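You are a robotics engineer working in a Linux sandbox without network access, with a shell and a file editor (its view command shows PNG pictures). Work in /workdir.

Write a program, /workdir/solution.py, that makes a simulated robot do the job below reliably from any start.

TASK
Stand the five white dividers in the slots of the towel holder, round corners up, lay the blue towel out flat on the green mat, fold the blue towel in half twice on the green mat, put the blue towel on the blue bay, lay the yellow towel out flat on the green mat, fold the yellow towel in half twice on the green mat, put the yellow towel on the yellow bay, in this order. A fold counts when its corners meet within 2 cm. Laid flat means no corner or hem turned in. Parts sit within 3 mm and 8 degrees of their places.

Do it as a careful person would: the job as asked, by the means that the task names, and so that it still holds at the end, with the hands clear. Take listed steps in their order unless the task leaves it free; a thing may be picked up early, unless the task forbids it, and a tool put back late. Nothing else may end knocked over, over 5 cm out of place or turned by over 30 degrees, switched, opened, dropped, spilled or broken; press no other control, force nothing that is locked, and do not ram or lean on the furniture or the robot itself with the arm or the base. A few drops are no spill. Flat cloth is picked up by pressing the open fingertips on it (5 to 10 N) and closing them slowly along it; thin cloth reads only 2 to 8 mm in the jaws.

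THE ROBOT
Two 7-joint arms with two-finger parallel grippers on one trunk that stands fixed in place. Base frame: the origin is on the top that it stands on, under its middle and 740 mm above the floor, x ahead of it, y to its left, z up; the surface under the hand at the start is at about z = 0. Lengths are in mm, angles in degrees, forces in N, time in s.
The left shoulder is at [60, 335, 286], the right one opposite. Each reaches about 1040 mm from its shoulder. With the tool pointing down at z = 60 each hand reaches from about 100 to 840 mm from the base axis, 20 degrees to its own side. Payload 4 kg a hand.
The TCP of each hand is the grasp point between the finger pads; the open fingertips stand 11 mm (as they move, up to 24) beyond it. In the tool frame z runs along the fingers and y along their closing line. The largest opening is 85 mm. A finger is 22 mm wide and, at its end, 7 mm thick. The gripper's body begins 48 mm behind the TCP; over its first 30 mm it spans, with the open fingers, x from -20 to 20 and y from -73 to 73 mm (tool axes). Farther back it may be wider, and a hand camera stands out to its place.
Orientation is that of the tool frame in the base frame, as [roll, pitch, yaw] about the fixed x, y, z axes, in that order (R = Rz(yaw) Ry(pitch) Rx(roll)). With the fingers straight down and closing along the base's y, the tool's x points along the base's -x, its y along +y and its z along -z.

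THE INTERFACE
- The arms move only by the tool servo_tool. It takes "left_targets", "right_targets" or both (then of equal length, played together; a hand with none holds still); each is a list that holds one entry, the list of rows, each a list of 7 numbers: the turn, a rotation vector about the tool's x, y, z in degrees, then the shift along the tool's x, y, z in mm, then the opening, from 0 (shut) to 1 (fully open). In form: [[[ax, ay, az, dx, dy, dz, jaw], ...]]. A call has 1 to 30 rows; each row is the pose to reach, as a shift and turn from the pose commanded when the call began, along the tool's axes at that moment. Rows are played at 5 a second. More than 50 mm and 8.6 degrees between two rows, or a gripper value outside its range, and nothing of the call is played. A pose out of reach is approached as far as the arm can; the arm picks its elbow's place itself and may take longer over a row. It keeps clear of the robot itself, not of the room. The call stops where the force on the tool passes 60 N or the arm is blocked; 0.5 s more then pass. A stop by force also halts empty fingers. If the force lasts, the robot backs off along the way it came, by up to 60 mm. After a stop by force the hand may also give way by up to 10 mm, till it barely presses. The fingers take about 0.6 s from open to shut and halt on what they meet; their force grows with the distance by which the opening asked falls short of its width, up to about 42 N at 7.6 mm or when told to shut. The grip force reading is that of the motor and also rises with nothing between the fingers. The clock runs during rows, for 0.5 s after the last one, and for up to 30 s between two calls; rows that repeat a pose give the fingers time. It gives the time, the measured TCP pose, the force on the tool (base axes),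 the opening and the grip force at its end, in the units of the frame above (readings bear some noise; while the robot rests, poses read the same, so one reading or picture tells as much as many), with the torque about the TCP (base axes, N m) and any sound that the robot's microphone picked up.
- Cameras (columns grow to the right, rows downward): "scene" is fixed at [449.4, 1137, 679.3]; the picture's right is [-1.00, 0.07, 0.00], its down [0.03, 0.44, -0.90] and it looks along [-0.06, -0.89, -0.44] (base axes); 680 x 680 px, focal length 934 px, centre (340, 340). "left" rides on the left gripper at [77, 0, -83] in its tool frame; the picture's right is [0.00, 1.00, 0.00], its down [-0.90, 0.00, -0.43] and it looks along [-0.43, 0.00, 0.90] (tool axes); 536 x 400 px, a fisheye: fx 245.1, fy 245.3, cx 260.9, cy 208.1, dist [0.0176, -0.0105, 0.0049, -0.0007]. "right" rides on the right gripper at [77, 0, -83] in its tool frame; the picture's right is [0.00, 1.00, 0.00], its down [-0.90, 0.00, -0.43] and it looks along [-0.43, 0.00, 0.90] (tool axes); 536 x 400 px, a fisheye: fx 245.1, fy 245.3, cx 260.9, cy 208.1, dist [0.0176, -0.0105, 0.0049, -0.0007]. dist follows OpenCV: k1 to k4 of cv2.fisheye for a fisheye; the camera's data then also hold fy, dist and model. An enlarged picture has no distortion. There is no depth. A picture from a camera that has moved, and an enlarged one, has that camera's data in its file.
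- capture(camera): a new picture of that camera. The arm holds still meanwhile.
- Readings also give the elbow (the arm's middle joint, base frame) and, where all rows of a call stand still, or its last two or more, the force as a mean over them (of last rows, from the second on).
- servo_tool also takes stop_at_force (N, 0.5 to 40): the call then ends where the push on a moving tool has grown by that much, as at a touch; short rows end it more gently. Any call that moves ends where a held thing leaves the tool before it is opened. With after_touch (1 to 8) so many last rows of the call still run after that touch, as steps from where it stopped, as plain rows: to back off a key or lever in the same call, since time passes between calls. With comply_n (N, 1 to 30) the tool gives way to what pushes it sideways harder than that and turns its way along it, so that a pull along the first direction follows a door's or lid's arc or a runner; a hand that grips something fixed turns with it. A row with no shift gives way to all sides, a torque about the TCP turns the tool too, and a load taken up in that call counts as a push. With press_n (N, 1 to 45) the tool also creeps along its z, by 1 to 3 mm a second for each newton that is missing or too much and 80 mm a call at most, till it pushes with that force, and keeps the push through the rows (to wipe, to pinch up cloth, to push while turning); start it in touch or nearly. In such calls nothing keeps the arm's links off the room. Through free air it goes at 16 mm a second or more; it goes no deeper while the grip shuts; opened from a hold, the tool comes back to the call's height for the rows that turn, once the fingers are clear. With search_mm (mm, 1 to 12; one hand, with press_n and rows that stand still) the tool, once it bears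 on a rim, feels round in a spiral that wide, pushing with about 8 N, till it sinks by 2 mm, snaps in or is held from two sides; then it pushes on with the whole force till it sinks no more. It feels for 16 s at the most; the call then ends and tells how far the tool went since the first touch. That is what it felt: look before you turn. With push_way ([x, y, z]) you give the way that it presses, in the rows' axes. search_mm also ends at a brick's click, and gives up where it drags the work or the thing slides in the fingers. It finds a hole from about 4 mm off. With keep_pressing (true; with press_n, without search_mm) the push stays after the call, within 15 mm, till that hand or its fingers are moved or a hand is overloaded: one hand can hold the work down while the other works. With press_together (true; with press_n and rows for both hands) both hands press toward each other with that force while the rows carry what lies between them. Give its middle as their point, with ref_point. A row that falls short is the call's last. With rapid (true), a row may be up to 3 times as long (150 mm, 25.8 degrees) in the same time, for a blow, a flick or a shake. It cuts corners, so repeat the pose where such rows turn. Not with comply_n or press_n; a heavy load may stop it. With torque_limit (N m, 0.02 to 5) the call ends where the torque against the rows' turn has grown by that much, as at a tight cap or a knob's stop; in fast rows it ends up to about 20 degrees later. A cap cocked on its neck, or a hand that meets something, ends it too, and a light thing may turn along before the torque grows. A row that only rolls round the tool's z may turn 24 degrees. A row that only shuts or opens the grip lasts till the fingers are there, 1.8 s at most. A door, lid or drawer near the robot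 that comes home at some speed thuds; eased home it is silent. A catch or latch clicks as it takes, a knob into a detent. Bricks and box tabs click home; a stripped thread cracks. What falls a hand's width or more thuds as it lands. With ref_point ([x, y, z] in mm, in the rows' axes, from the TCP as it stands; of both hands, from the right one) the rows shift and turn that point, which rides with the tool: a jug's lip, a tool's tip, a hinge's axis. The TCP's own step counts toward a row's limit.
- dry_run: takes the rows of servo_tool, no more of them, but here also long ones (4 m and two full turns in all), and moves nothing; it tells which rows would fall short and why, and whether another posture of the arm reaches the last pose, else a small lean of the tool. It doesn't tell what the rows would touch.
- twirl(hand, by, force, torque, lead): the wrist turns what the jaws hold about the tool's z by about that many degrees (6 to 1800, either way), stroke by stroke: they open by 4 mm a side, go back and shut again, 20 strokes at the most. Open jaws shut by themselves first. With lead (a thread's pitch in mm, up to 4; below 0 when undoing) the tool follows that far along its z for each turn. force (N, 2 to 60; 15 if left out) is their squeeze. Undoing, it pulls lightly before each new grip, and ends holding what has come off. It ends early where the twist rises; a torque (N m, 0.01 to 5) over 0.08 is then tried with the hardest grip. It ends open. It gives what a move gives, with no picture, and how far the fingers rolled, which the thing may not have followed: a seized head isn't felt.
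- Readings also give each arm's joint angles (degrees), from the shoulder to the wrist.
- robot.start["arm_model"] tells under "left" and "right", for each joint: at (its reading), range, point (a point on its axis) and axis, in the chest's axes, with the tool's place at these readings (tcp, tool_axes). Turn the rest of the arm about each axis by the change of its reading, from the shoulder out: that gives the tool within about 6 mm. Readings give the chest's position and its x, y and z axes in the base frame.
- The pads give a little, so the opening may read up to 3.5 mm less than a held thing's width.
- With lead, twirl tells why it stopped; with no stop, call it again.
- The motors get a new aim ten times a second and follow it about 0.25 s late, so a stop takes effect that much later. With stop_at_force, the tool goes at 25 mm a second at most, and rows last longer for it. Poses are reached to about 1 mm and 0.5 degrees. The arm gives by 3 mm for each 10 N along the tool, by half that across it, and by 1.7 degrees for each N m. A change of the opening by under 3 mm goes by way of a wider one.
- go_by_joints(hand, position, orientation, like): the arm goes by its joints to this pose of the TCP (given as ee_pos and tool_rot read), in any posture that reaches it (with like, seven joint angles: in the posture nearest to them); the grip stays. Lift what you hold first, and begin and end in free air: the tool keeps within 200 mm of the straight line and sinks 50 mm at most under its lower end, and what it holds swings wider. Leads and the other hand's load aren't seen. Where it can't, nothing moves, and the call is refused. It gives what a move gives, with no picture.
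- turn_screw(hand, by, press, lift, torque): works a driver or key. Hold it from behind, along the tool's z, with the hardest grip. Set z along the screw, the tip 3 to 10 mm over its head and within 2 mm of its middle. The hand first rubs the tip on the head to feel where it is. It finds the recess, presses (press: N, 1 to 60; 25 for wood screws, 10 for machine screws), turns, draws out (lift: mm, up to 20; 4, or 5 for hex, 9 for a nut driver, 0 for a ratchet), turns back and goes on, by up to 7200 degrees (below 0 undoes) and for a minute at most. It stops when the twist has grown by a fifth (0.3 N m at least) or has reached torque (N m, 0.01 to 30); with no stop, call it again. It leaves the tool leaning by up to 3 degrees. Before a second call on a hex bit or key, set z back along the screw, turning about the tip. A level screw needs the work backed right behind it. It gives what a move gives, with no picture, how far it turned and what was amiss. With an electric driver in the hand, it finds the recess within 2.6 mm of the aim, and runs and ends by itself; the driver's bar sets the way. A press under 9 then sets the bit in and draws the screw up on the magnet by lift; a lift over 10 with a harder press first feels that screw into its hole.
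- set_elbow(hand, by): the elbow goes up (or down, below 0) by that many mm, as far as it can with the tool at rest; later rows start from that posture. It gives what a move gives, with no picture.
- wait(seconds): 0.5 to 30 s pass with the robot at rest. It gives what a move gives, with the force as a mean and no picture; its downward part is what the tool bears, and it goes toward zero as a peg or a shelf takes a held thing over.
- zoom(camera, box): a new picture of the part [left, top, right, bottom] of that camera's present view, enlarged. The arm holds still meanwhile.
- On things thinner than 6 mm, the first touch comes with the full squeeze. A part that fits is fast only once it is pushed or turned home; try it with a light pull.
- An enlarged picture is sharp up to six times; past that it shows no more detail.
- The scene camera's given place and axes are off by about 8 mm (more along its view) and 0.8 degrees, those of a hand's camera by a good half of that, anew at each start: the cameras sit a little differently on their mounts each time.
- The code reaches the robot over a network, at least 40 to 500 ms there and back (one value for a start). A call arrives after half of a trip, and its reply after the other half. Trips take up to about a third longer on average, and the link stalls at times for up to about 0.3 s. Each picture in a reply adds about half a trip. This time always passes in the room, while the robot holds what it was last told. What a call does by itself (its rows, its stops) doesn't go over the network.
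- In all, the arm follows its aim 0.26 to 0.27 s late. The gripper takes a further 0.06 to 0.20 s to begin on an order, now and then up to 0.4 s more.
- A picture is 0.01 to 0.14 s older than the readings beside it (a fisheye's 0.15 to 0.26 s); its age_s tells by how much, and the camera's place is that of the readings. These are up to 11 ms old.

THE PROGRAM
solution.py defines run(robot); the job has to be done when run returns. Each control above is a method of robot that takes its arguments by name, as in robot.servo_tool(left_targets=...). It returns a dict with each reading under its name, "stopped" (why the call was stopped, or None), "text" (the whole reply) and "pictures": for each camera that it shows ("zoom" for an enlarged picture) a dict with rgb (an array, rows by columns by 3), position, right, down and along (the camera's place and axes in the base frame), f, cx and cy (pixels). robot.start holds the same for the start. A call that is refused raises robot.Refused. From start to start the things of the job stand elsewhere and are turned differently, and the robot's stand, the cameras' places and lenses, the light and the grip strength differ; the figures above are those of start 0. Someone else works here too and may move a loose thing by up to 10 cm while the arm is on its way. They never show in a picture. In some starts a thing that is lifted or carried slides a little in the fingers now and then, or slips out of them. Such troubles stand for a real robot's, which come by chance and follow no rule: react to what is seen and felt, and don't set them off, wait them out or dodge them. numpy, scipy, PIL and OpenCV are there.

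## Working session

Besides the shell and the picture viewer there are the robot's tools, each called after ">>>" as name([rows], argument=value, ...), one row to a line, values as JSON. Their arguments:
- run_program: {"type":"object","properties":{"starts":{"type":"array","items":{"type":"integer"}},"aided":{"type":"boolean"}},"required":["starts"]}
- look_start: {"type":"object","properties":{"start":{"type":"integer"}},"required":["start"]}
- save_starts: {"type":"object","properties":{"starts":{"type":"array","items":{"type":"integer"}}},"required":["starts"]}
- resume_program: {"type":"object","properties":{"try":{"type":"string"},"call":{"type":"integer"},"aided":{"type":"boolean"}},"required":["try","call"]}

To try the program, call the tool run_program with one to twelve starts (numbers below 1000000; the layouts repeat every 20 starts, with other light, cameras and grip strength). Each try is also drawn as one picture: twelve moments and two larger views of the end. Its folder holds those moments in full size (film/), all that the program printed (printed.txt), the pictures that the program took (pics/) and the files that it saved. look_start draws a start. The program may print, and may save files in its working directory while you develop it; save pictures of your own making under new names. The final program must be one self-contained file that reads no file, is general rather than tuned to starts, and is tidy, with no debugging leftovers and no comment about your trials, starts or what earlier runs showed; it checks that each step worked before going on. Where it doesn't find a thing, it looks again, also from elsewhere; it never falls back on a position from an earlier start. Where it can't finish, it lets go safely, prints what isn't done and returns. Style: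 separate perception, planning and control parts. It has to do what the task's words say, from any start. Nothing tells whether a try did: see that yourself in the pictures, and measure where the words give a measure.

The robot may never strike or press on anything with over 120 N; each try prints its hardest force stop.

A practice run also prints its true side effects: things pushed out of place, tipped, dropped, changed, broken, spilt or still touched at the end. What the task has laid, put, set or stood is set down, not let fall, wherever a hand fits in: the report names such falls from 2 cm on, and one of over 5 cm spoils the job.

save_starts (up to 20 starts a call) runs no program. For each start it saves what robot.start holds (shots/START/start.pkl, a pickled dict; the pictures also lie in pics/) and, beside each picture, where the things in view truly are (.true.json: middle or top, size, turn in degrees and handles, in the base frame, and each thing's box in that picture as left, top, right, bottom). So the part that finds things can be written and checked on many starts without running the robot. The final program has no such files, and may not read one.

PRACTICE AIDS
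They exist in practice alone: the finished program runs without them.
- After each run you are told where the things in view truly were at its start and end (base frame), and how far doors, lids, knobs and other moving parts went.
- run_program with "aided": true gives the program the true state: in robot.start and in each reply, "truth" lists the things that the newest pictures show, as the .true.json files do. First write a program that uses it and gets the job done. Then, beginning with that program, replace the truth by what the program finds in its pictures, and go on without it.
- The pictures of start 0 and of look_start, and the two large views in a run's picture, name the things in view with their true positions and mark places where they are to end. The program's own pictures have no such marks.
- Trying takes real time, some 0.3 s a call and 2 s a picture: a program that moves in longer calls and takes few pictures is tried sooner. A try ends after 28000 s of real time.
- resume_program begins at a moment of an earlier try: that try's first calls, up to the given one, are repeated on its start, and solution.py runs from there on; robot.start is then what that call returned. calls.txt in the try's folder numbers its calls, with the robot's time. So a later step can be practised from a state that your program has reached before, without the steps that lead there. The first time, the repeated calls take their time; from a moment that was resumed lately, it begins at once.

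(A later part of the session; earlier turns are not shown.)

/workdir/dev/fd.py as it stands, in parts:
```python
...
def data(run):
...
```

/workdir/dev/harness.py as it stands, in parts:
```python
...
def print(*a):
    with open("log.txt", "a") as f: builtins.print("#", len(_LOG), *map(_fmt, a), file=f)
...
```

```bash
cd /workdir; sed -n 1,330p src/e_job.py
```

```text
# ---------------------------------------------------------------------------------------------
# The job
# ---------------------------------------------------------------------------------------------

def lookouts(hand):
    """Places to look down from, on this hand's side of the table first."""
    return [np.array([x, y * SIDE[hand]]) for x, y in ((440.0, 300.0), (380.0, 0.0),
                                                      (600.0, 380.0), (330.0, 420.0), (600.0, 0.0))]


class Table:
    """Where the mat and the holder are; finding the mat also calibrates the hand cameras."""

    def __init__(self, arms):
        self.arms = arms
        arms.travel({h: overhead_pose(arms.mount[h], lookouts(h)[0], 480.0, 90.0 * SIDE[h], 0.0)
                     for h in HANDS})
        found = find_mat([arms.look(hand, 40.0) for hand in HANDS])
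        if not found:
            raise Setback("the green mat is not in view")
        self.mat, self.mat_size = found
        for hand, other in (HANDS, HANDS[::-1]):
            views = []
            for q in calibration_poses(hand, arms.mount[hand], self.mat):
                arms.move([{hand: q, other: rest_pose(other)}])
                views.append(arms.look(hand, 38.0))
            arms.mount[hand], self.mat, self.mat_size = calibrate(views, arms.mount[hand], *find_mat(views))
            arms.rest(hand)
        self.find_holder()

    def find_holder(self):
        self.holder = self.search("right", find_holder, "towel holder")

    def holder_stayed(self, view):
        """Refresh the holder's place from a view; False if it is not about where it was."""
        before = self.holder
        self.holder = fit_holder(view, before) or before
        return self.holder is not before and length(self.holder.origin - before.origin) < 8

    def search(self, hand, finder, name):
        for place in lookouts(hand):
            found = finder(self.arms.look_from(hand, place, 450.0, 180.0 * SIDE[hand]))
            if found:
                return found
        raise Setback(f"the {name} is not in view")


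class Dividers:
    """Moves the dividers from their stand into the holder's slots with the right hand."""
    hand = "right"

    def __init__(self, arms, table):
        self.arms, self.table = arms, table
        self.places, self.filled = [], []
        self.source = self.lost = None
        self.offset = self.rise = 0.0

    def fill(self, slot):
        """Stand a divider in a slot; one that has slipped may have landed there by itself."""
        for attempt in range(TRIES):
            try:
                divider = self._in_slot(slot) if attempt else None
                proud = self._press_on(divider) if divider else None
                if proud is None:
                    self._take_next()
                elif proud < 2.5 and abs(self.table.holder.child(*slot).local(divider.origin)[1]) < 3.5:
                    self.filled.append(slot)
                    self.lost = None
                    return
                else:
                    self._take(divider, HOLDER_FLOOR)
                self._insert(slot)
            except Setback as setback:
                print(f"divider: {setback}")
                self._let_go()
        raise Setback("a divider could not be stood in its slot")

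    def _take_next(self):
        """Take up the divider that has left the hand, else the next of the stand, else one that lies."""
        if self.lost:
            upright = self._sight(self.lost, STAND_FLOOR)
            seated = [self.table.holder.child(*slot) for slot in self.filled]
            if upright and all(length(upright.origin - other.origin) > 10 for other in seated):
                return self._take(upright, STAND_FLOOR)
            if len(self.places) > 1 and leans_on_neighbour(self._look_along(self.source, STAND_FLOOR), self.source):
                return self._take_from_under()
            lying = self._sight_lying(self.hand, self.lost.origin)
            if lying and off_board(lying.origin, self.table.holder) < DIVIDER_HEIGHT:
                return self._take_lying(lying)
        upright = self._next_in_stand()
        if upright:
            return self._take(upright, STAND_FLOOR)
        for place in lookouts(self.hand):
            lying = self._sight_lying(self.hand, place)
            if lying:
                return self._take_lying(lying)
        raise Setback("no more dividers are in view")

    def _look_along(self, place, floor):
        self.arms.travel({self.hand: divider_pose(place.child(3.0, 0.0), floor + 72, DIVIDER_JAW)}, height=140.0)
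        return self.arms.look(self.hand, 32.0)

    def _sight(self, guess, floor):
        """Look at a place from above and return the frame of the divider that stands there."""
        for _ in range(3):
            found = find_top_edge(self._look_along(guess, floor), guess, floor + DIVIDER_HEIGHT)
            if not found:
                return None
            along, across = np.abs(guess.local(found.origin))
            if along < 6 and across < 2.5 and abs(found.angle - guess.angle) < 2:
                break
            guess = found
        return found

    def _next_in_stand(self):
        for _ in range(2):
            if not self.places:
                stand = self.table.search(self.hand, find_stand, "divider stand")
                self.places = [stand.child(0.0, STAND_PITCH * i) for i in range(-2, 3)]
            while self.places:
                found = self._sight(self.places[0], STAND_FLOOR)
                if found:
                    self.places = [found.child(0.0, STAND_PITCH * i) for i in range(len(self.places))]
                    self.source = found
                    return found
                self.places.pop(0)
        return None

    def _in_slot(self, slot):
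        """The frame of the divider that stands in or on a slot, or None."""
        for _ in range(3):
            view = self._look_along(self.table.holder.child(*slot), HOLDER_FLOOR)
            if self.table.holder_stayed(view):
                return find_top_edge(view, self.table.holder.child(*slot), HOLDER_FLOOR + DIVIDER_HEIGHT)
            self.table.find_holder()
        raise Setback("the holder does not stay in its place")

    def _press_on(self, divider):
        """Press lightly on a divider in the holder: how far it stands proud, or None if nothing is there."""
        arms = self.arms
        top = pose(divider.origin, HOLDER_FLOOR + DIVIDER_HEIGHT + tip_reach(0.0), divider.angle - 180, 0.0)
        arms.go(self.hand, altered(top, rise=18), step=15.0)
        touched = arms.go(self.hand, altered(top, rise=-5), step=3.0, stop_at_force=3.0)
        proud = arms.pose(self.hand)[Z] - top[Z]
        arms.go(self.hand, altered(top, rise=30, jaw=DIVIDER_JAW))
        print("seated", touched, proud)
        return proud if touched else None

    def _grip(self, above, grip):
        arms, hand = self.arms, self.hand
        arms.go(hand, above, step=20.0)
        if arms.go(hand, grip, step=5.0, stop_at_force=4.0):
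            raise Setback("the fingers met something on their way down")
        arms.settle(hand, grip)
        arms.go(hand, *[altered(grip, jaw=0.0)] * 3)
        if not 2.0 < arms.opening(hand) < 9.0:
            arms.squeeze(hand, DIVIDER_JAW)
            self.lost = None
            raise Setback("no divider between the fingers")

    def _take(self, divider, floor):
        """Grip and lift a standing divider, noting how far off its middle it is held."""
        grip = divider_pose(divider, floor, DIVIDER_JAW)
        self._grip(altered(grip, rise=45), grip)
        held = self.arms.pose(self.hand)
        self.offset, self.rise = divider.local(held[XY])[0], 0.0
        self.arms.go(self.hand, altered(held, rise=TRAVEL_Z - held[Z]), step=20.0)

    def _insert(self, slot):
        arms, hand, table = self.arms, self.hand, self.table
        for _ in range(4):
            arms.travel({hand: divider_pose(table.holder.child(*slot), TRAVEL_Z - DIVIDER_HELD, 0.0)}, step=35.0)
            if not table.holder_stayed(arms.look(hand, 36.0)):
                table.find_holder()
            elif self._lower(table.holder.child(*slot).child(self.offset, 0.0), HOLDER_FLOOR + self.rise):
                self._open(hand)
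                return
        raise Setback("it does not go into its slot")

    def _lower(self, aim, floor):
        """Lower the held divider into a slot; False if it does not go in."""
        arms, hand = self.arms, self.hand
        above = divider_pose(aim, floor + 30, 0.0)
        if arms.go(hand, above, step=5.0, stop_at_force=6.0):
            return False
        arms.settle(hand, above)
        arms.go(hand, divider_pose(aim, floor - 5, 0.0), step=3.0, stop_at_force=5.0)
        print("seat", arms.pose(hand)[Z] - DIVIDER_HELD - floor)
        return arms.pose(hand)[Z] - DIVIDER_HELD < floor + 4 or self._feel_in(aim, floor)

    def _feel_in(self, aim, floor):
        """Dip one corner into the slot, slide it to the slot's end, then lower the other corner."""
        arms, hand, tilt = self.arms, self.hand, 6.0
        clear = arms.pose(hand)[Z] - DIVIDER_HELD + 18
        arms.go(hand, divider_pose(aim, clear, 0.0), divider_pose(aim, clear, 0.0, tilt, -5.0), step=8.0)
        arms.go(hand, divider_pose(aim, floor - 8, 0.0, tilt, -5.0), step=3.0, stop_at_force=4.0)
        low = arms.pose(hand)[Z] - divider_pose(aim, 0.0, 0.0, tilt)[Z] + 2.5
        arms.go(hand, divider_pose(aim, low, 0.0, tilt, -5.0))
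        touched = arms.go(hand, divider_pose(aim, low, 0.0, tilt, 7.0), step=0.6, stop_at_force=1.5)
        shift = (arms.pose(hand)[XY] - divider_pose(aim, 0.0, 0.0, tilt)[XY]) @ way(aim.angle) - 0.3
        print("feel", low, touched, shift)
        if touched:
            level = ((low, tilt), (low, 0.0), (low - 10, 0.0))
            arms.go(hand, *[divider_pose(aim, z, 0.0, angle, shift) for z, angle in level], step=2.0, stop_at_force=7.0)
        return touched

    def _open(self, hand):
        """Open a hand where it is and note that place for finding the divider again."""
        here = self.arms.pose(hand)
        self.lost = Frame(here[XY], here[YAW] - 180 * SIDE[hand])
        self.arms.squeeze(hand, np.clip(self.arms.opening(hand) + 20, DIVIDER_JAW, OPEN))

    def _let_go(self):
        """Set down what a hand still holds: an upright divider in the stand, a flat one on the mat."""
        arms = self.arms
        for hand in HANDS:
            with suppress(Setback):
                if arms.holds(hand) and not all(map(arms.holds, HANDS)):
                    if arms.opening(hand) > DIVIDER_JAW:
                        self._lay_on_mat(hand, 180.0 * SIDE[hand])
                    else:
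                        arms.travel({hand: divider_pose(self.source, TRAVEL_Z - DIVIDER_HELD, 0.0)}, step=35.0)
                        self._lower(self.source, STAND_FLOOR + self.rise)
            with suppress(Setback):
                if arms.jaw[hand] == 0:
                    self._open(hand)
        arms.rest("left")

    def _take_from_under(self):
        """Take the divider that a slipped one leans on, righting that one on the way."""
        arms, hand = self.arms, self.hand
        top = self._sight(self.source.child(0.0, STAND_PITCH + 10), STAND_FLOOR)
        if not top:
            raise Setback("the divider that it leans on is not in view")
        above, grip, *away = righting_path(top, self.source)
        self._grip(above, grip)
        self.source, self.offset, self.rise = self.source.child(0.0, STAND_PITCH), 0.0, SHALLOW
        arms.go(hand, *away, step=5.0)

    def _sight_lying(self, hand, place):
        """Look round a place for a divider that lies flat, then at it from close by."""
        for height in (430.0, 270.0):
            found = find_lying(self.arms.look_from(hand, place, height, 180.0 * SIDE[hand]))
            if not found:
                return None
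            place = found.origin
        print("lying", found.origin, found.z, found.angle, found.lean)
        return found

    def _grip_across(self, hand, plate, places):
        """Grip a lying divider by its long edges and lift it; returns the hand's yaw against it."""
        arms = self.arms
        yaw = yaw_for(hand, plate.origin, plate.angle, 180.0 * SIDE[hand])
        arms.travel({hand: plate_pose(plate, yaw, places[0], 90, OPEN)})
        for along in places:
            near = plate_pose(plate, yaw, along, 15, OPEN)
            if arms.go(hand, near, step=5.0, stop_at_force=4.0):
                continue
            arms.settle(hand, near)
            arms.go(hand, plate_pose(plate, yaw, along, -10, OPEN), step=2.0, stop_at_force=2.5)
            gap = 15.5 - length(arms.pose(hand)[XYZ] - near[XYZ])
            if gap < 0:
                break
            arms.go(hand, near)
        else:
            self._drag_clear(hand, plate, yaw)
            raise Setback("there is no room for the fingers beside it")
        snug = plate_pose(plate, yaw, along, gap, DIVIDER_HEIGHT - 9)
        arms.go(hand, altered(snug, jaw=OPEN), snug, snug)
        print("across", gap, arms.opening(hand))
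        if arms.opening(hand) < DIVIDER_HEIGHT - 6:
            raise Setback("the fingers missed its edges")
        arms.squeeze(hand)
        arms.go(hand, altered(snug, rise=TRAVEL_Z - 50 - snug[Z], jaw=0.0), step=15.0)
        return yaw - plate.angle

    def _drag_clear(self, hand, plate, yaw):
        """Draw a lying divider sideways under the fingertips, away from the nearest slot."""
        arms = self.arms
        slots = np.array([self.source.origin, *(self.table.holder.child(*slot).origin for slot in SLOTS)])
        side = max((-1, 1), key=lambda s: length(slots - plate.world([0.0, 45.0 * s])).min())
        low = pose(plate.origin, plate.z + tip_reach(0.0) - 6, yaw, 0.0)
        arms.go(hand, altered(low, rise=30, jaw=OPEN), altered(low, rise=30), step=15.0)
        arms.go(hand, low, step=3.0, stop_at_force=3.0)
        here = arms.pose(hand)
        there = altered(here, 22.0 * side * plate.axes[1])
        arms.go(hand, here, here, there, step=2.0, press_n=5.0)
        arms.go(hand, altered(there, rise=40, jaw=DIVIDER_JAW))

    def _lay_on_mat(self, hand, yaw):
        arms = self.arms
        low = pose(self.table.mat.origin, tip_reach(DIVIDER_HEIGHT), yaw, 0.0)
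        arms.travel({hand: altered(low, rise=30)}, height=TRAVEL_Z - 50, step=25.0)
        arms.go(hand, low, step=2.0, stop_at_force=5.0)
        self._open(hand)

    def _take_lying(self, plate):
        """Lay a divider on the mat, where the left hand takes it and holds its top edge out to the right."""
        arms, mat = self.arms, self.table.mat
        yaw = self._grip_across("right", plate, (0.0, -30.0, 30.0, -OFF_MIDDLE, OFF_MIDDLE)) + mat.angle + 180
        self._lay_on_mat("right", yaw_for("right", mat.origin, yaw, -180.0, 360.0))
        arms.rest("right")
        found = self._sight_lying("left", mat.origin)
        if not found or abs(nearest_angle(found.angle - mat.angle, 180.0) - 180) > 45:
            raise Setback("it does not lie on the mat as it was laid")
        self._grip_across("left", Plate(found.origin, found.angle, DIVIDER_THICKNESS / 2), (-OFF_MIDDLE,))
        place = mat.child(50.0, -30.0)
        arms.travel({"left": handover_pose("left", place, 0.0),
                     "right": handover_pose("right", place, DIVIDER_JAW, 70.0)}, step=25.0)
        arms.settle("left", handover_pose("left", place, 0.0))
        if arms.go("right", handover_pose("right", place, DIVIDER_JAW), step=5.0, stop_at_force=4.0):
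            raise Setback("the right hand's fingers met its edge")
        arms.squeeze("right")
        print("handover", arms.opening("right"), arms.reading["right_ft_force"])
        if not arms.holds("right"):
            raise Setback("the right hand missed it")
        self._open("left")
        arms.go("left", handover_pose("left", place, OPEN, 90.0), step=15.0)
        arms.rest("left")
        self.offset = self.rise = 0.0


class Towel:
    """Spreads one towel on the mat, folds it twice and lays it in its bay."""

    def __init__(self, arms, table, colour):
        self.arms, self.table, self.colour = arms, table, colour
        self.place = None
        self.folds = 0
        self.tugs = 0
```

```bash
cd /workdir; sed -n 331,640p src/e_job.py
```

```text
        self.skews = []
        self.hung_from = None
        self.laid = False
        self.carried = False

    @property
    def work(self):
        return self.table.mat.child(10.0, 0.0)

    def finish(self):
        """Look, then take the step that the towel's state calls for, until it lies in its bay."""
        steps = (self._fold_once, self._fold_again, self._put_away)
        for _ in range(ROUNDS):
            try:
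                if self.carried:
                    self._fetch_back()
                cloth = self._survey()
                on_mat = box_distance(self.table.mat.local(cloth.points), self.table.mat_size).max() < 12 * self.folds
                if not (cloth.is_neat(self.folds, self.work.angle) and (on_mat or self.folds == 2)):
                    self._spread(cloth)
                elif not self.folds and self._wrong_face_up(cloth):
                    self._turn_over(cloth)
                else:
                    steps[self.folds](cloth)
                    self.folds, self.tugs, self.skews = self.folds + 1, 0, []
                    if self.folds == len(steps):
                        return
            except Setback as setback:
                print(f"{self.colour} towel: {setback}")
                self._let_go()
        raise Setback(f"the {self.colour} towel could not be finished")

    def _outline(self, view):
        return find_cloth(view, self.colour, (1 + self.folds) * LAYER, self.table.holder)

    def _survey(self):
        """The towel's whole outline, seen from straight above."""
        arms, hand = self.arms, "left"
        height, spread = ((430.0, 30.0), (370.0, 28.0), (310.0, 25.0))[self.folds]
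        arms.rest("right")
        cloth = None
        for yaw, extra in ((180.0, 0.0), (180.0, 50.0), (120.0, 100.0), (230.0, 100.0)):
            if self.place is None:
                self.place = self.table.search(hand, self._outline, f"{self.colour} towel").middle
            view = arms.look_from(hand, self.place, height + extra, self.work.angle + yaw, spread + extra / 12)
            cloth = self._outline(view)
            self.place = cloth.middle if cloth else None
            if cloth and not cloth.hidden.any() and length(cloth.middle - view.eye[:2]) < 80:
                break
        if not cloth:
            raise Setback(f"the {self.colour} towel is not in view")
        return cloth

    def _pinch(self, holds, pinch):
        paths = together({hand: pinch_path(hold, pinch) for hand, hold in holds.items()})
        self.arms.travel({hand: altered(q, rise=40) for hand, q in paths[0].items()}, height=130.0)
        self.arms.move(paths[:2], step=12.0)
        self.arms.move(paths, press_n=pinch.press)
        print("pinch", [self.arms.opening(h) for h in holds])
        if min(map(self.arms.opening, holds)) < pinch.least_opening:
            self.arms.move(together({h: release_path(hold, pinch.depth, 0.0) for h, hold in holds.items()}), step=5.0)
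            raise Setback("the pinch missed a layer")

    def _let_go(self):
        """Open the hands, after trailing down on the mat whatever one of them holds aloft."""
        arms = self.arms
        with suppress(Setback):
            aloft = [h for h in HANDS if arms.holds(h) and arms.pose(h)[Z] > 70]
            if len(aloft) == 1:
                arms.rest(*(h for h in HANDS if h not in aloft))
            if aloft:
                now = {h: arms.pose(h) for h in aloft}
                shift = self.work.origin - np.mean([q[XY] for q in now.values()], axis=0)
                onward = shift + 110 * way(self.work.angle)
                arms.travel({h: altered(q, shift) for h, q in now.items()}, height=240.0, step=25.0)
                arms.move([{h: altered(q, onward, 50 - q[Z]) for h, q in now.items()}], step=20.0)
        with suppress(Setback):
            arms.move([{h: altered(arms.pose(h), rise=8, jaw=45.0) for h in HANDS if arms.jaw[h] < 20}] * 2)

    def _spread(self, cloth):
        """One step toward a flat towel."""
        doubled = self.laid and cloth.area < 0.65 * TOWEL_SIDE ** 2
        self.folds, self.tugs, self.laid, self.skews = 0, self.tugs + 1, False, []
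        holder, tangled = self.table.holder, doubled or self.tugs > 4
        corners = [c for c in cloth.corners() if c.doubt < 2.7 and has_room(c, holder)]
        if self.hung_from is not None:
            corners = trailing_corners(cloth, self.hung_from, holder)
        edge, self.hung_from = free_edge(cloth, self.work.angle, holder), None
        if tangled or not (edge or corners):
            self._shake_out("left", cloth.middle)
            self.tugs = 0
        elif edge:
            self._lay_flat(edge)
            self.laid = True
        else:
            self._free_an_edge(cloth, corners[0])

    def _shake_out(self, hand, place):
        """Lift the towel by a pleat of its top layer, so that folds drop out and corners trail."""
        arms = self.arms
        low = pose(place, tip_reach(50.0), 110.0 * SIDE[hand], 50.0)
        arms.travel({hand: altered(low, rise=110)}, height=130.0)
        arms.go(hand, low, step=6.0, stop_at_force=3.0)
        top = arms.pose(hand)[Z] - low[Z]
        jaws = np.r_[np.full(3, 50.0), np.linspace(50.0, 0.0, 12), 0.0]
        arms.go(hand, *[pose(place, top + tip_reach(jaw), low[YAW], jaw) for jaw in jaws], press_n=6.0)
        if not arms.holds(hand):
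            raise Setback("the pinch caught no cloth")
        self._hang_and_trail(hand, place)
        self._let_go()

    def _hang_and_trail(self, hand, middle):
        """Let the towel hang from one hand, then trail it down on the mat as a kite."""
        arms, track = self.arms, self.work.child(0.0, -20.0, 22.0 if hand == "left" else -5.0)
        here, clear = arms.pose(hand), TOWEL_SIDE * np.sqrt(2) + 60
        yaw = track.angle + 90 * SIDE[hand]
        start = pose(track.world([-160, 0]), clear, yaw, 0.0)
        aloft = (here[XY], clear + 50) if self.carried else ((here[XY] + track.origin) / 2, clear + 10)
        arms.go(hand, altered(here, rise=40), pose((here[XY] + middle) / 2, 230.0, here[YAW], 0.0),
                pose(*aloft, here[YAW], 0.0), *[start] * 5, step=30.0)
        self.place, self.carried = track.world([50, 0]), False
        arms.go(hand, pose(track.world([-130, 0]), clear - 65, yaw, 0.0),
                pose(track.world([245, 0]), 35.0, yaw, 0.0), step=25.0)
        self.hung_from = arms.pose(hand)[XY]

    def _free_an_edge(self, cloth, corner):
        """Hung from a corner and a point beside the opposite one, the towel lets one edge trail."""
        arms = self.arms
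        yaw = hold_on("left", corner, 90.0, 360.0).yaw
        close_up = self._outline(arms.look_from("left", corner.origin, 235.0, yaw))
        same = [c for c in (close_up.corners() if close_up else []) if length(c.origin - corner.origin) < 25]
        if not same:
            raise Setback("the corner is not where it was")
        self._pinch({"left": hold_on("left", same[0], yaw, 360.0)}, CORNER_PINCH)
        self._hang_and_trail("left", cloth.middle)
        kite = self._outline(arms.look_from("right", self.work.world([-30, -70]), 320.0, self.work.angle - 160))
        if not kite:
            raise Setback("the trailed towel is not in view")
        if length(kite.points - arms.pose("left")[XY]).max() < TOWEL_SIDE:
            raise Setback("it hangs doubled")
        rim = rim_beside_tail(kite, arms.pose("left")[XY])
        self.hung_from = None
        self._pinch({"right": hold_on("right", rim, -180.0)}, CORNER_PINCH)
        track = self.work.child(17.0, 20.0, 28.0)
        yaws = self._yaws_across(track)
        width = self._hang_taut(track, yaws, -60)
        arms.move([abreast(track, x, z, width, yaws) for x, z in (*TRAIL, (112, 34))], step=20.0)
        self.place = track.world([60, -30])
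        self._let_go()

    def _yaws_across(self, track):
        """The hands' yaws once the line between them has been turned across a track."""
        left, right = map(self.arms.pose, HANDS)
        turn = nearest_angle(track.angle + 90 - heading(left - right), 0.0)
        return {"left": left[YAW] + turn, "right": right[YAW] + turn}

    def _hang_taut(self, track, yaws, x):
        """Lift what both hands hold and draw it taut; returns the distance between the hands."""
        arms = self.arms
        now = {h: arms.pose(h) for h in HANDS}
        edge = now["left"][XY] - now["right"][XY]
        lying = Frame(now["right"][XY] + edge / 2, heading(edge) - 90)
        slack = max(length(edge) - 20, 202.0)
        arms.move([{h: altered(q, rise=25) for h, q in now.items()},
                   abreast(lying, 0, 200, slack, {h: q[YAW] for h, q in now.items()}),
                   *[abreast(track, x, 340, slack, yaws)] * 3], step=25.0)
        arms.move([abreast(track, x, 340, slack + 70, yaws)], step=2.0, stop_at_force=2.0)
        print("width", length(arms.pose("left")[XY] - arms.pose("right")[XY]))
        return length(arms.pose("left")[XY] - arms.pose("right")[XY]) - 3

    def _lay_flat(self, corners):
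        """Take up an edge by its corners and trail the towel down on the mat."""
        arms, work = self.arms, self.work
        ahead = heading(corners["left"].origin - corners["right"].origin) - 90
        self._pinch({h: hold_on(h, corners[h], ahead + 200 * SIDE[h]) for h in HANDS}, CORNER_PINCH)
        square = {h: nearest_angle(work.angle + 90, yaw, 180.0) for h, yaw in self._yaws_across(work).items()}
        yaws = {h: square[h] + 15 * SIDE[h] for h in HANDS}
        width = self._hang_taut(work, yaws, -60)
        ends = {}
        for hand in HANDS:
            corner = work.world(np.array([1, SIDE[hand]]) * TOWEL_SIDE / 2)
            goal = Hold(corner, heading(work.origin - corner), square[hand] + 45 * SIDE[hand])
            ends[hand] = laying_path(goal, (TOWEL_SIDE - width) / np.sqrt(2), 0) + smoothing_path(goal, 1)
        arms.move([abreast(work, x, z, width, yaws) for x, z in TRAIL], step=20.0)
        arms.move(together(ends), step=8.0)
        self.place = work.origin

    def _wrong_face_up(self, cloth):
        """The weave skews to one side, by the face that is up; only one face folds evenly."""
        self.skews = [cloth.skew(self.work.angle) - 3.5, *(-skew for skew in self.skews)]
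        return sum(self.skews) < 3.0 - len(self.skews) and len(self.skews) < 5

    def _turn_over(self, cloth):
        quad = cloth.quad(self.work.angle)
        self._lay_flat({"left": quad_corner(quad, 3), "right": quad_corner(quad, 0)})

    def _fold(self, holds, goals, pinch, laid):
        """Pinch edges, carry them over to their goals and lay them down."""
        arms = self.arms
        self._pinch(holds, pinch)
        ends = {h: laying_path(goal, laid, pinch.layers) for h, goal in goals.items()}
        arms.move(together({h: arc(arms.pose(h), end[0]) for h, end in ends.items()}))
        arms.move(together(ends), step=7.0)

    def _fold_once(self, cloth):
        """Both hands carry the near corners over to the far ones."""
        quad = cloth.quad(self.work.angle)
        far = Frame(quad[1:3].mean(axis=0), heading(quad[2] - quad[1]) - 90)
        holds, goals = {}, {}
        for hand, near in (("left", 3), ("right", 0)):
            side = SIDE[hand]
            holds[hand] = hold_on(hand, quad_corner(quad, near), 45.0 * side)
            goal = far.child(BEYOND[hand], side * FOLD_WIDTH / 2 - FOLD_SHIFT, -135 * side)
            goals[hand] = hold_on(hand, goal, holds[hand].yaw + 90 * side)
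        self._fold(holds, goals, CORNER_PINCH, CORNER_LAID)
        if SKIM_FOLD:
            self.arms.move(together({h: smoothing_path(goal, 2) for h, goal in goals.items()}), step=8.0)
        self.lower = quad
        self.place = (far.origin + cloth.middle) / 2

    def _fold_again(self, cloth):
        """The left hand carries the strip's left end over to the right end of its lower layer."""
        quad = cloth.quad(self.work.angle)
        self.place = (quad[0] + quad[1] + 2 * cloth.middle) / 4
        if length(quad[1:3] - self.lower[1:3]).max() < 30:
            quad = self.lower
        start = quad[2] + END_BIAS * unit(quad[3] - quad[2])
        end = quad[1] + (END_BIAS - END_AHEAD) * unit(quad[0] - quad[1])
        hold = hold_on("left", Frame(start, heading(end - start)), 180.0)
        self._fold({"left": hold}, {"left": Hold(end, hold.inward + 180, hold.yaw)}, END_PINCH, END_LAID)

    def _put_away(self, cloth):
        """Carry the folded towel by all layers of its open side and trail it into its bay."""
        arms, hand, depth = self.arms, "right", STACK_PINCH.depth
        arms.rest("left")
        if not self.table.holder_stayed(self._look_at_bay()):
            with suppress(Setback):
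                self.table.find_holder()
        box, size = bounding_box(cloth.points, self.work.angle + 90)
        hold = hold_on(hand, box.child(-size[0] / 2, STACK_BIAS), -180.0)
        self._pinch({hand: hold}, STACK_PINCH)
        self.carried = True
        hang = size[0] - depth + 25
        arms.go(hand, hold.finger_at(1, depth + 10, 55, 0.0, STACK_PINCH.lean), hold.finger_at(1, hang, hang, 0.0),
                hold.finger_at(1, hang, hang + 105, 0.0), step=15.0)
        bay = self.table.holder.child(*BAYS[self.colour])
        goal = Hold(bay.world([-74.0, STACK_BIAS]), bay.angle, hold.yaw + nearest_angle(bay.angle - hold.inward, -90.0))
        arms.go(hand, *[goal.finger_at(1, 140, hang + 105, 0.0)] * 3, step=25.0)
        arms.go(hand, goal.finger_at(1, 140, HOLDER_FLOOR + hang, 0.0), step=18.0)
        trail = ((140, hang - 15), (110, hang - 40), (depth, 30))
        arms.go(hand, *[goal.finger_at(1, inward, HOLDER_FLOOR + z, 0.0) for inward, z in trail], step=9.0)
        arms.go(hand, *release_path(goal, depth, HOLDER_FLOOR), step=5.0)
        if find_overhang(self._look_at_bay(), self.colour, self.table.holder) is not None:
            raise Setback("it does not lie within its bay")
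        arms.look_from(hand, bay.world([-70, -40]), 230.0, bay.angle - 180, 24.0)

    def _look_at_bay(self):
        holder = self.table.holder
        return self.arms.look_from("right", holder.world(BAYS[self.colour]), 380.0, holder.angle - 180)

    def _fetch_back(self):
        """Bring a towel that has slipped on its way, or lies badly in its bay, back to the mat."""
        self.folds = 0
        self.arms.rest("left")
        holder = self.table.holder
        bay = holder.world(BAYS[self.colour])
        for lookout in ((self.place + bay) / 2, self.work.origin):
            place = find_overhang(self.arms.look_from("right", lookout, 450.0, -180.0), self.colour, holder)
            if place is not None:
                break
        self._shake_out("right", bay if place is None else place)


def run(robot):
    arms = Arms(robot)
    to_do = ["stand the dividers in the holder", *(f"fold the {colour} towel and put it on its bay" for colour in COLOURS)]
    try:
        table = Table(arms)
        dividers = Dividers(arms, table)
        for slot in SLOTS[:FILL]:
            dividers.fill(slot)
        to_do.pop(0)
        for colour in COLOURS:
            Towel(arms, table, colour).finish()
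            to_do.pop(0)
    except (Setback, robot.Refused) as reason:
        print(f"Stopping: {reason}. Not done: {'; '.join(to_do)}.")
    arms.rest(*HANDS)
COLOURS = ("blue", "yellow")
ROUNDS = 25
FILL = 5
TRIES = 14
```

```bash
cd /workdir; cat dev/harness.py; sed -n 1,30p dev/v.py; grep -n "DOE" runs/065_start1/log.txt | head -5; head -c 600 runs/065_start1/log.txt; ls runs/065_start1
```

```text
# ======================= development harness (not part of the final program) ====================
import builtins, pickle, sys, time, traceback
np.set_printoptions(precision=1, suppress=True, linewidth=250, legacy="1.25")
_LOG = []
def _fmt(a):
    if isinstance(a, (float, np.floating)): return "%.1f" % a
    if isinstance(a, (list, tuple, np.ndarray)): return "[" + " ".join(_fmt(v) for v in a) + "]"
    if hasattr(a, "__dataclass_fields__"): return _fmt([getattr(a, k) for k in a.__dataclass_fields__])
    return str(a)
def print(*a):
    with open("log.txt", "a") as f: builtins.print("#", len(_LOG), *map(_fmt, a), file=f)
class _Robot:
    def __init__(self, robot):
        self._r = robot; self.start = robot.start; self.Refused = robot.Refused; self.hook = self.fake = None
    def __getattr__(self, name):
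        def call(**kw):
            st = [f.name for f in traceback.extract_stack()[:-1] if f.filename == traceback.extract_stack()[-1].filename]
            where = "/".join(n for n in st if n not in ("run", "move", "go", "_run", "<lambda>"))
            if self.hook: kw = self.hook(self._r, name, kw, where) or kw
            r = getattr(self._r, name)(**kw)
            if self.fake: r, self.fake = {**r, "stopped": self.fake}, None
            keep = {k: v for k, v in r.items() if k not in ("pictures", "text")}
            keep["pictures"] = {c: {k: v for k, v in p.items() if k != "rgb"} for c, p in r.get("pictures", {}).items()}
            extra = [l for l in r["text"].split("\n") if not l.startswith(("left_", "right_", "chest", "clock", "left joints", "right joints", "hardest", "stops so")) and "as much as was asked" not in l and "times;" not in l and l != "taken"]
            _LOG.append((name, where, kw, keep))
            if extra: print("NOTE", where, extra)
            return r
        return call
_real_run = run
def run(robot):
    t0 = time.time()
    key = min(_STARTS, key=lambda k: np.linalg.norm(np.subtract(_STARTS[k], robot.start["left_ee_pos"] + robot.start["right_ee_pos"])))
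    var = {**_VARIANTS.get("all", {}), **_VARIANTS.get(key, {})}
    print("variant", key, var); globals().update({k: Pinch(*v) if k.endswith('PINCH') else v for k, v in var.items()})
    wrapped = _Robot(robot)
    if var.get("DROPS"): _dropper(wrapped, var["DROPS"])
    try:
        globals().get("_custom_run", _real_run)(wrapped)
    except Exception:
        print("CRASH", traceback.format_exc())
    finally:
        print("real", time.time() - t0)
        pickle.dump((_LOG, {k: v for k, v in robot.start.items()}), open("calls.pk", "wb"))
"""v.py pics RUN:START:n,n,n ... [size cols]   | v.py calls RUN START a b | v.py where RUN START pattern"""
import sys, glob, pickle, numpy as np, cv2, re, json
np.set_printoptions(precision=1, suppress=True, linewidth=250, legacy="1.25")
def folder(run, start):
    if run == '-': run = sorted(glob.glob('/workdir/runs/*'))[-1].split('/')[-1][:3]
    return glob.glob(f'/workdir/runs/{int(run):03d}_*start{start}')[0] if start != '-' else glob.glob(f'/workdir/runs/{int(run):03d}_*')[0]
_c = {}
def calls(d):
    if d not in _c: _c[d] = pickle.load(open(d + '/calls.pk', 'rb'))
    return _c[d]
def picture(d, n):
    log = calls(d)[0]
    shots = [i + 1 for i, c in enumerate(log) if c[0] in ('zoom', 'capture')]
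    files = [f for f in sorted(glob.glob(d + '/pics/*.png'), key=lambda f: int(f.split('/')[-1].split('_')[0])) if not f.split('/')[-1].startswith('000')]
    files = files[-len(shots):]
    return files[shots.index(n)]
def tile(d, n, size, mark=True):
    n = min((i + 1 for i, c in enumerate(calls(d)[0]) if c[0] in ('zoom', 'capture')), key=lambda k: abs(k - n))
    name, where, kw, r = calls(d)[0][n - 1]
    im = cv2.imread(picture(d, n)); p = list(r['pictures'].values())[0]
    im = np.clip(im * (235 / np.percentile(im, 99)), 0, 255).astype(np.uint8)
    s = size / im.shape[1]; im = cv2.resize(im, (size, size), interpolation=cv2.INTER_AREA)
    if "peek" in where and not mark: im = np.ascontiguousarray(im[::-1, ::-1])
    for t in (r.get('truth') or []) if mark else []:
        for i, c in enumerate(t.get('own_corners', [])):
            v = np.array(c) - p['position']; z = v @ p['along']
            if z > 10:
                u = (int(s * (p['cx'] + p['f'] * (v @ p['right']) / z)), int(s * (p['cy'] + p['f'] * (v @ p['down']) / z)))
                cv2.circle(im, u, 2, (0, 0, 255), -1); cv2.putText(im, str(i), (u[0] + 4, u[1]), 0, 0.4, (0, 0, 255), 1)
    cv2.putText(im, f"s{d.split('start')[-1]} #{n} {'/'.join(where.split('/')[-4:-2])}", (4, 14), 0, 0.42, (0, 0, 0), 3)
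1:# 0 variant 1 {'SEED': 1, 'LIMIT': 4600, 'DOE': {'depth': [58, 65, 72, 78], 'press': [5, 9], 'lean': [12, 22], 'STACK_BIAS': [-35, -18, -3], 'END_LAID': [23, 28], 'edepth': [32, 38, 46]}, 'DROPS': [('_insert/travel', 2, 0.99)]}
22:# 256 DOE {'depth': 72, 'press': 5, 'lean': 22, 'STACK_BIAS': -18, 'END_LAID': 28, 'edepth': 38}
36:# 343 DOE {'depth': 72, 'press': 5, 'lean': 12, 'STACK_BIAS': -35, 'END_LAID': 23, 'edepth': 46}
54:# 471 DOE {'depth': 72, 'press': 5, 'lean': 22, 'STACK_BIAS': -18, 'END_LAID': 23, 'edepth': 46}
75:# 613 DOE {'depth': 58, 'press': 9, 'lean': 12, 'STACK_BIAS': -3, 'END_LAID': 28, 'edepth': 38}
# 0 variant 1 {'SEED': 1, 'LIMIT': 4600, 'DOE': {'depth': [58, 65, 72, 78], 'press': [5, 9], 'lean': [12, 22], 'STACK_BIAS': [-35, -18, -3], 'END_LAID': [23, 28], 'edepth': [32, 38, 46]}, 'DROPS': [('_insert/travel', 2, 0.99)]}
# 67 seat -0.1
# 74 seated True -0.2
# 86 NOTE _custom_run/fill/_insert/travel/call/hook [heard: thud]
# 86 DROPPED _custom_run/fill/_insert/travel 1.0
# 87 divider: what was held has left the tool
# 104 lying [462.5 -441.4] 16.0 276.5 [7.0 5.6]
# 119 divider: there is no room for the fingers beside it
# 134 lying [489.0 -440.5] 18.3 278.1 [0.5 9.2]
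# 139 across -3.5 74calls.pk
calls.txt
film
film.png
log.txt
pics
printed.txt
solution.py
```

```bash
cd /workdir; cat > dev/doe.py <<'E'
import sys; sys.path.insert(0,'/workdir/dev'); from fd import *
def with_doe(run):
    D=data(run)
    for T in D:
        L=[(int(l.split()[1]),eval(l.split('DOE ',1)[1])) for l in open(T['dir']+'/log.txt') if re.match(r'# \d+ DOE',l)]
        L=[v for n,v in L if n<=T['n']['flat']]
        T['doe']=L[-1] if L else {}
    return D
I=lambda a:' '.join(','.join(str(int(round(x))) for x in r) for r in np.atleast_2d(a))
if __name__=='__main__':
    for run in sys.argv[1:]:
      for T in with_doe(run):
        s=f"{T['id']} p{T['par']} {' '.join(str(v) for v in T['doe'].values())}"
        if 'half' in T: s+=f" | {I(rel['half'](T['half']))}"
        if 'quarter' in T: s+=f" | {I(rel['quarter'](T['quarter']))} ({sp(T['quarter']):.0f})"
        if 'bay' in T: s+=f" w{T['w_put_away'][0]} | {I(rel['bay'](T['bay']))} ({sp(T['bay']):.0f})"
        print(s)
E
python3 dev/doe.py 65
```

```text
0b p0 72 9 22 -35 23 38 | -2,-3 2,-18 | 1,-5 -5,-9 1,5 (15) w15.2 | -1,-9 -11,-8 10,9 (27)
0b p0 78 9 22 -3 28 46 | 1,-7 6,-8 | 4,-9 7,-18 4,-4 (19)
1b p0 72 5 22 -18 28 38 | -2,-8 6,-12 | 0,-8 -2,-3 -4,-1 (8) w16.3 | -8,-16 -9,-8 -14,-6 (18)
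1b p0 72 5 12 -35 23 46 | 0,-7 -1,-12 | 1,-9 -5,-24 2,-11 (25) w14.6 | -13,-16 -27,-32 -12,-27 (42)
1b p0 72 5 22 -18 23 46 | 2,-9 8,-10 | 4,-9 5,-23 1,-12 (24) w13.4 | -18,-50 -11,-59 -10,-54 (60)
1y p0 58 9 12 -3 28 38 | -2,-7 2,-12 | 0,-9 -1,-2 4,15 (24) w14.5 | -1,-4 -4,5 16,29 (37)
1y p1 65 5 22 -35 23 46 | 2,-2 15,-8 | 2,-2 15,-22 9,-6 (27) w14.4 | -36,-168 -23,-178 -24,-158 (179)
1y p0 65 5 22 -35 23 46 | 2,-8 12,-10 | 6,-11 12,-21 2,-11 (24) w13.5 | -7,-15 -6,-27 -10,-17 (28)
2b p0 72 9 12 -35 23 46 | -1,-6 3,-17 | 1,-7 4,-21 3,-11 (21) w16.2 | -4,-10 -10,-16 0,-4 (19)
2b p0 65 5 22 -3 23 38 | -4,-7 3,-14 | -1,-8 5,-5 3,-7 (8) w13.5 | -8,-18 -2,-10 3,-5 (20)
2b p0 78 5 22 -3 23 38 | 6,-7 6,-14 | 7,-7 11,-15 9,-7 (19) w14.0 | 4,-10 8,-13 13,0 (15)
2y p0 72 9 22 -35 28 38 | -3,-6 10,-18 | -3,-6 2,0 -5,0 (8) w19.0 | -8,-10 -5,0 -13,2 (13)
2y p0 58 9 22 -18 28 46 | 5,-6 13,-15 | 8,-9 5,-16 -2,-10 (17) w12.6 | 7,-13 1,-21 1,-9 (21)
2y p0 65 9 22 -35 23 46 | -3,-8 4,-14 | -1,-9 5,-21 4,-10 (22) w11.5 | -12,-25 -6,-31 0,-17 (32)
3b p1 65 9 22 -35 28 38 | 3,-4 2,-8 | 4,-6 1,-9 4,5 (14) w17.4 | 1,-10 4,-4 12,13 (25)
3b p0 78 5 22 -18 23 32 | -3,-5 3,-16 | 0,-8 -6,-2 -12,2 (16) w16.7 | -6,-19 -9,-10 -7,-4 (20)
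3b p1 58 5 12 -3 28 32 | -2,-6 -3,-10 | -2,-6 -14,-10 -17,1 (17) w15.9 | 36,-37 37,-28 39,-10 (52)
3y p0 78 9 12 -35 23 32 | -8,-5 -7,-25 | -6,-6 -9,6 -1,-6 (14) w16.7 | -19,-21 -15,-2 -17,-9 (28)
4b p0 58 5 22 -35 23 38 | -5,3 0,-9 | -4,2 3,-10 6,-5 (14) w11.8 | -2,1 -1,-13 14,-1 (19)
4b p1 78 9 12 -18 23 38 | -7,-2 -7,-10 | -7,-2 -2,-23 10,-8 (23) w12.8 | 6,13 11,-15 24,3 (28)
4y p0 72 5 22 -3 23 32 | -7,-5 0,-12 | -6,-6 -5,4 -10,12 (18) w14.8 | -10,-20 -13,-11 -10,-5 (22)
4y p1 78 9 12 -3 28 32 | 0,-6 -5,-9 | 1,-5 0,-14 8,4 (20) w13.1 | 6,-12 8,-21 30,6 (35)
5b p0 78 9 22 -3 28 46 | 6,-5 15,-10 | 7,-4 8,-15 -1,-6 (17) w15.8 | 9,-7 4,-15 4,-7 (16)
5b p0 72 9 12 -35 28 38 | -1,-7 8,-13 | 1,-9 1,-7 1,-1 (9) w16.8 | -2,-13 2,-9 8,0 (16)
5y p0 78 9 22 -18 23 38 | -1,-5 6,-15 | 1,-6 -4,-8 1,11 (20) w14.4 | -2,-5 -8,3 7,19 (26)
5y p0 72 9 12 -18 23 38 | 0,-9 8,-16 | 1,-9 1,-11 -16,3 (22) w14.9 | -4,-12 -6,-10 -16,6 (22)
5y p1 58 9 12 -3 28 46 | -9,-7 0,-13 | -10,-8 -3,-19 -3,-8 (19) w12.4 | -1,-14 8,-18 17,-2 (22)
6b p0 78 9 12 -35 23 38 | -4,-5 0,-12 | -2,-6 -8,-9 -2,7 (17) w14.2 | -10,-14 -21,-11 -1,7 (27)
6b p0 78 5 22 -18 23 46 | 1,2 -7,-14 | 1,2 -6,-21 8,-8 (24) w14.0 | 3,-3 -11,-19 10,-8 (24)
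6b p0 78 9 12 -18 23 46 | 2,-4 4,-14 | 6,-7 2,-22 2,-14 (22) w15.8 | -1,-9 0,-16 -1,-6 (16)
6y p1 72 9 22 -3 28 46 | 3,-9 0,-15 | 2,-9 3,-15 6,-2 (15) w13.6 | 3,-10 4,-12 13,11 (25)
7b p0 72 5 12 -35 28 38 | -5,-4 -8,-18 | -4,-4 -16,-3 -10,-6 (16) w13.5 | -13,-6 -37,-7 -24,-11 (38)
7b p0 58 9 12 -18 28 46 | 1,-6 11,-13 | 2,-7 5,-19 -1,-12 (20) w13.6 | 2,-9 7,-19 4,-13 (20)
7b p1 65 9 22 -18 28 38 | -5,-1 2,-6 | -5,-1 8,-16 7,-2 (20) w14.1 | -6,0 8,-8 12,12 (22)
7y p0 78 5 22 -18 23 32 | -9,-8 4,-19 | -6,-11 -7,-13 -8,-8 (15) w15.3 | -13,-21 -18,-19 -10,-13 (26)
7y p0 58 9 22 -18 23 38 | -4,-10 3,-14 | -4,-11 -2,-5 -13,-3 (13) w13.9 | -14,-36 -12,-30 -13,-25 (39)
8b p0 65 9 22 -18 28 32 | -6,-7 0,-17 | -4,-9 -12,-4 -15,-5 (16) w15.2 | -9,-15 -16,-8 -10,-7 (18)
8b p0 65 5 22 -35 23 38 | -4,-5 -3,-12 | -3,-4 -15,-15 -8,-5 (21) w15.2 | -8,-10 -24,-14 -7,1 (28)
8b p1 65 5 22 -35 23 32 | -2,-2 2,-6 | -2,-2 1,-18 2,-2 (18) w12.0 | -9,-10 -14,-23 -5,-8 (27)
8y p0 78 9 22 -18 23 46 | 1,-5 7,-12 | 3,-6 5,-22 3,-12 (23) w13.0 | -3,-13 3,-26 9,-14 (26)
8y p1 58 9 12 -3 28 38 | 1,-2 2,-9 | 1,-1 1,-14 2,3 (17) w15.3 | -7,-12 -2,-16 0,1 (17)
9b p0 78 9 12 -18 23 32 | -3,-7 1,-17 | -2,-8 -1,2 -12,1 (13) w14.7 | -7,-18 -2,-4 -6,-6 (19)
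9b p1 65 5 22 -35 28 38 | 6,-5 5,-13 | 7,-6 1,-14 -5,-5 (14) w13.6 | 2,-16 3,-13 -1,-5 (16)
9y p0 72 9 12 -3 28 32 | -5,-9 4,-14 | -2,-11 -3,-9 -6,-4 (11) w14.0 | -6,-14 -4,-11 3,2 (18)
9y p0 72 5 22 -35 28 46 | -1,-8 0,-7 | 1,-10 -2,-24 4,-14 (24) w11.9 | -52,-169 -49,-175 -32,-167 (182)
9y p0 72 5 22 -35 28 46 | -3,-7 3,-15 | 0,-9 -2,-14 -2,-3 (14) w13.9 | -4,-12 -7,-8 0,1 (14)
10b p0 65 9 22 -35 23 46 | 8,-8 10,-16 | 10,-10 1,-21 0,-14 (21) w14.6 | -18,-32 -24,-38 -23,-28 (45)
10b p0 58 5 12 -18 23 32 | 7,-5 5,-8 | 7,-5 4,-7 10,15 (23) w15.1 | 5,-2 0,-1 13,24 (28)
10b p0 65 9 22 -35 28 46 | 2,-4 -2,-13 | 2,-5 -6,-19 0,-6 (20) w14.7 | 0,-6 -16,-13 2,2 (23)
10y p0 72 9 12 -35 23 46 | -4,-4 -4,-17 | -3,-5 -14,-15 -5,-7 (21) w17.2 | -9,-10 -22,-10 -12,-4 (24)
10y p0 78 9 22 -18 23 38 | 1,-5 -1,-11 | 1,-5 -4,-13 -2,1 (14) w17.9 | -2,-9 -13,-16 -6,-1 (21)
11b p0 78 5 12 -3 23 32 | -2,-5 3,-13 | 0,-8 -3,-7 -10,4 (16) w15.0 | -6,-17 -6,-13 -7,-5 (18)
11b p0 72 9 22 -18 28 32 | -3,-9 6,-17 | -3,-11 -1,-5 -8,-3 (11) w13.4 | -9,-15 -7,-12 -7,-4 (17)
11y p0 58 5 22 -35 28 46 | 2,-5 -1,-11 | 1,-6 -6,-19 0,-4 (20) w11.0 | -9,-21 -25,-29 -7,-8 (38)
11y p0 65 9 22 -3 23 32 | -4,-11 0,-12 | -4,-10 -8,-4 -10,2 (13) w14.3 | -6,-16 -10,-6 -5,0 (17)
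```

```bash
cd /workdir; cat > dev/o_reg.py <<'E'
import sys; sys.path.insert(0,'/workdir/dev'); from doe import *
D=[T for T in with_doe(65) if 'bay' in T]
rows=[]
for T in D:
    q=rel['quarter'](T['quarter']); b=rel['bay'](T['bay']); d=b-q; v=T['doe']
    prot=-min(0,q[:,1].min())
    rows.append((v['depth']-prot,v['depth'],v['press'],v['lean'],v['STACK_BIAS'],T['par'],T['w_put_away'][0],d,T['id']))
for r in sorted(rows,key=lambda r:(r[4],r[0])): print(int(r[0]),*r[1:7],'|',I(r[7]),r[8])
E
python3 dev/o_reg.py
```

```text
39 58 5 22 -35 0 11.0 | -10,-15 -19,-10 -7,-4 11y
43 65 5 22 -35 1 14.4 | -38,-166 -38,-156 -33,-152 1y
44 65 5 22 -35 0 13.5 | -13,-4 -18,-6 -12,-6 1y
44 65 9 22 -35 0 11.5 | -11,-16 -11,-10 -4,-7 2y
44 65 9 22 -35 0 14.6 | -28,-22 -25,-17 -23,-14 10b
46 65 9 22 -35 0 14.7 | -2,-1 -10,6 2,8 10b
47 65 5 22 -35 1 12.0 | -7,-8 -15,-5 -7,-6 8b
48 72 5 12 -35 0 14.6 | -14,-7 -22,-8 -14,-16 1b
48 58 5 22 -35 0 11.8 | 2,-1 -4,-3 8,4 4b
48 72 5 22 -35 0 11.9 | -53,-159 -47,-151 -36,-153 9y
50 65 5 22 -35 0 15.2 | -5,-6 -9,1 1,6 8b
51 72 9 12 -35 0 16.2 | -5,-3 -14,5 -3,7 2b
51 65 5 22 -35 1 13.6 | -5,-10 2,1 4,0 9b
56 65 9 22 -35 1 17.4 | -3,-4 3,5 8,8 3b
57 72 9 12 -35 0 17.2 | -6,-5 -8,5 -7,3 10y
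58 72 5 22 -35 0 13.9 | -4,-3 -5,6 2,4 9y
63 72 9 22 -35 0 15.2 | -2,-4 -6,1 9,4 0b
63 72 9 12 -35 0 16.8 | -3,-4 1,-2 7,1 5b
66 72 9 22 -35 0 19.0 | -5,-4 -7,0 -8,2 2y
66 72 5 12 -35 0 13.5 | -9,-2 -21,-4 -14,-5 7b
69 78 9 12 -35 0 14.2 | -8,-8 -13,-2 1,0 6b
72 78 9 12 -35 0 16.7 | -13,-15 -6,-8 -16,-3 3y
39 58 9 12 -18 0 13.6 | 0,-2 2,0 5,-1 7b
42 58 9 22 -18 0 12.6 | -1,-4 -4,-5 3,1 2y
47 58 9 22 -18 0 13.9 | -10,-25 -10,-25 0,-22 7y
49 72 5 22 -18 0 13.4 | -22,-41 -16,-36 -11,-42 1b
49 65 9 22 -18 1 14.1 | -1,1 0,8 5,14 7b
51 58 5 12 -18 0 15.1 | -2,3 -4,6 3,9 10b
55 78 9 12 -18 1 12.8 | 13,15 13,8 14,11 4b
56 78 9 12 -18 0 15.8 | -7,-2 -2,6 -3,8 6b
56 65 9 22 -18 0 15.2 | -5,-6 -4,-4 5,-2 8b
56 78 9 22 -18 0 13.0 | -6,-7 -2,-4 6,-2 8y
57 78 5 22 -18 0 14.0 | 2,-5 -5,2 2,0 6b
61 72 9 12 -18 0 14.9 | -5,-3 -7,1 0,3 5y
61 72 9 22 -18 0 13.4 | -6,-4 -6,-7 1,-1 11b
64 72 5 22 -18 0 16.3 | -8,-8 -7,-5 -10,-5 1b
65 78 5 22 -18 0 15.3 | -7,-10 -11,-6 -2,-5 7y
65 78 9 22 -18 0 17.9 | -3,-4 -9,-3 -4,-2 10y
70 78 5 22 -18 0 16.7 | -6,-11 -3,-8 5,-6 3b
70 78 9 22 -18 0 14.4 | -3,1 -4,11 6,8 5y
70 78 9 12 -18 0 14.7 | -5,-10 -1,-6 6,-7 9b
39 58 9 12 -3 1 12.4 | 9,-6 11,1 20,6 5y
44 58 9 12 -3 1 15.3 | -8,-11 -3,-2 -2,-2 8y
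48 58 5 12 -3 1 15.9 | 38,-31 51,-18 56,-11 3b
49 58 9 12 -3 0 14.5 | -1,5 -3,7 12,14 1y
55 65 9 22 -3 0 14.3 | -2,-6 -2,-2 5,-2 11y
57 65 5 22 -3 0 13.5 | -7,-10 -7,-5 0,2 2b
57 72 9 22 -3 1 13.6 | 1,-1 1,3 7,13 6y
61 72 9 12 -3 0 14.0 | -4,-3 -1,-2 9,6 9y
63 78 5 22 -3 0 14.0 | -3,-3 -3,2 4,7 2b
63 78 9 22 -3 0 15.8 | 2,-3 -4,0 5,-1 5b
64 78 9 12 -3 1 13.1 | 5,-7 8,-7 22,2 4y
66 72 5 22 -3 0 14.8 | -4,-14 -8,-15 0,-17 4y
70 78 5 12 -3 0 15.0 | -6,-9 -3,-6 3,-9 11b
```

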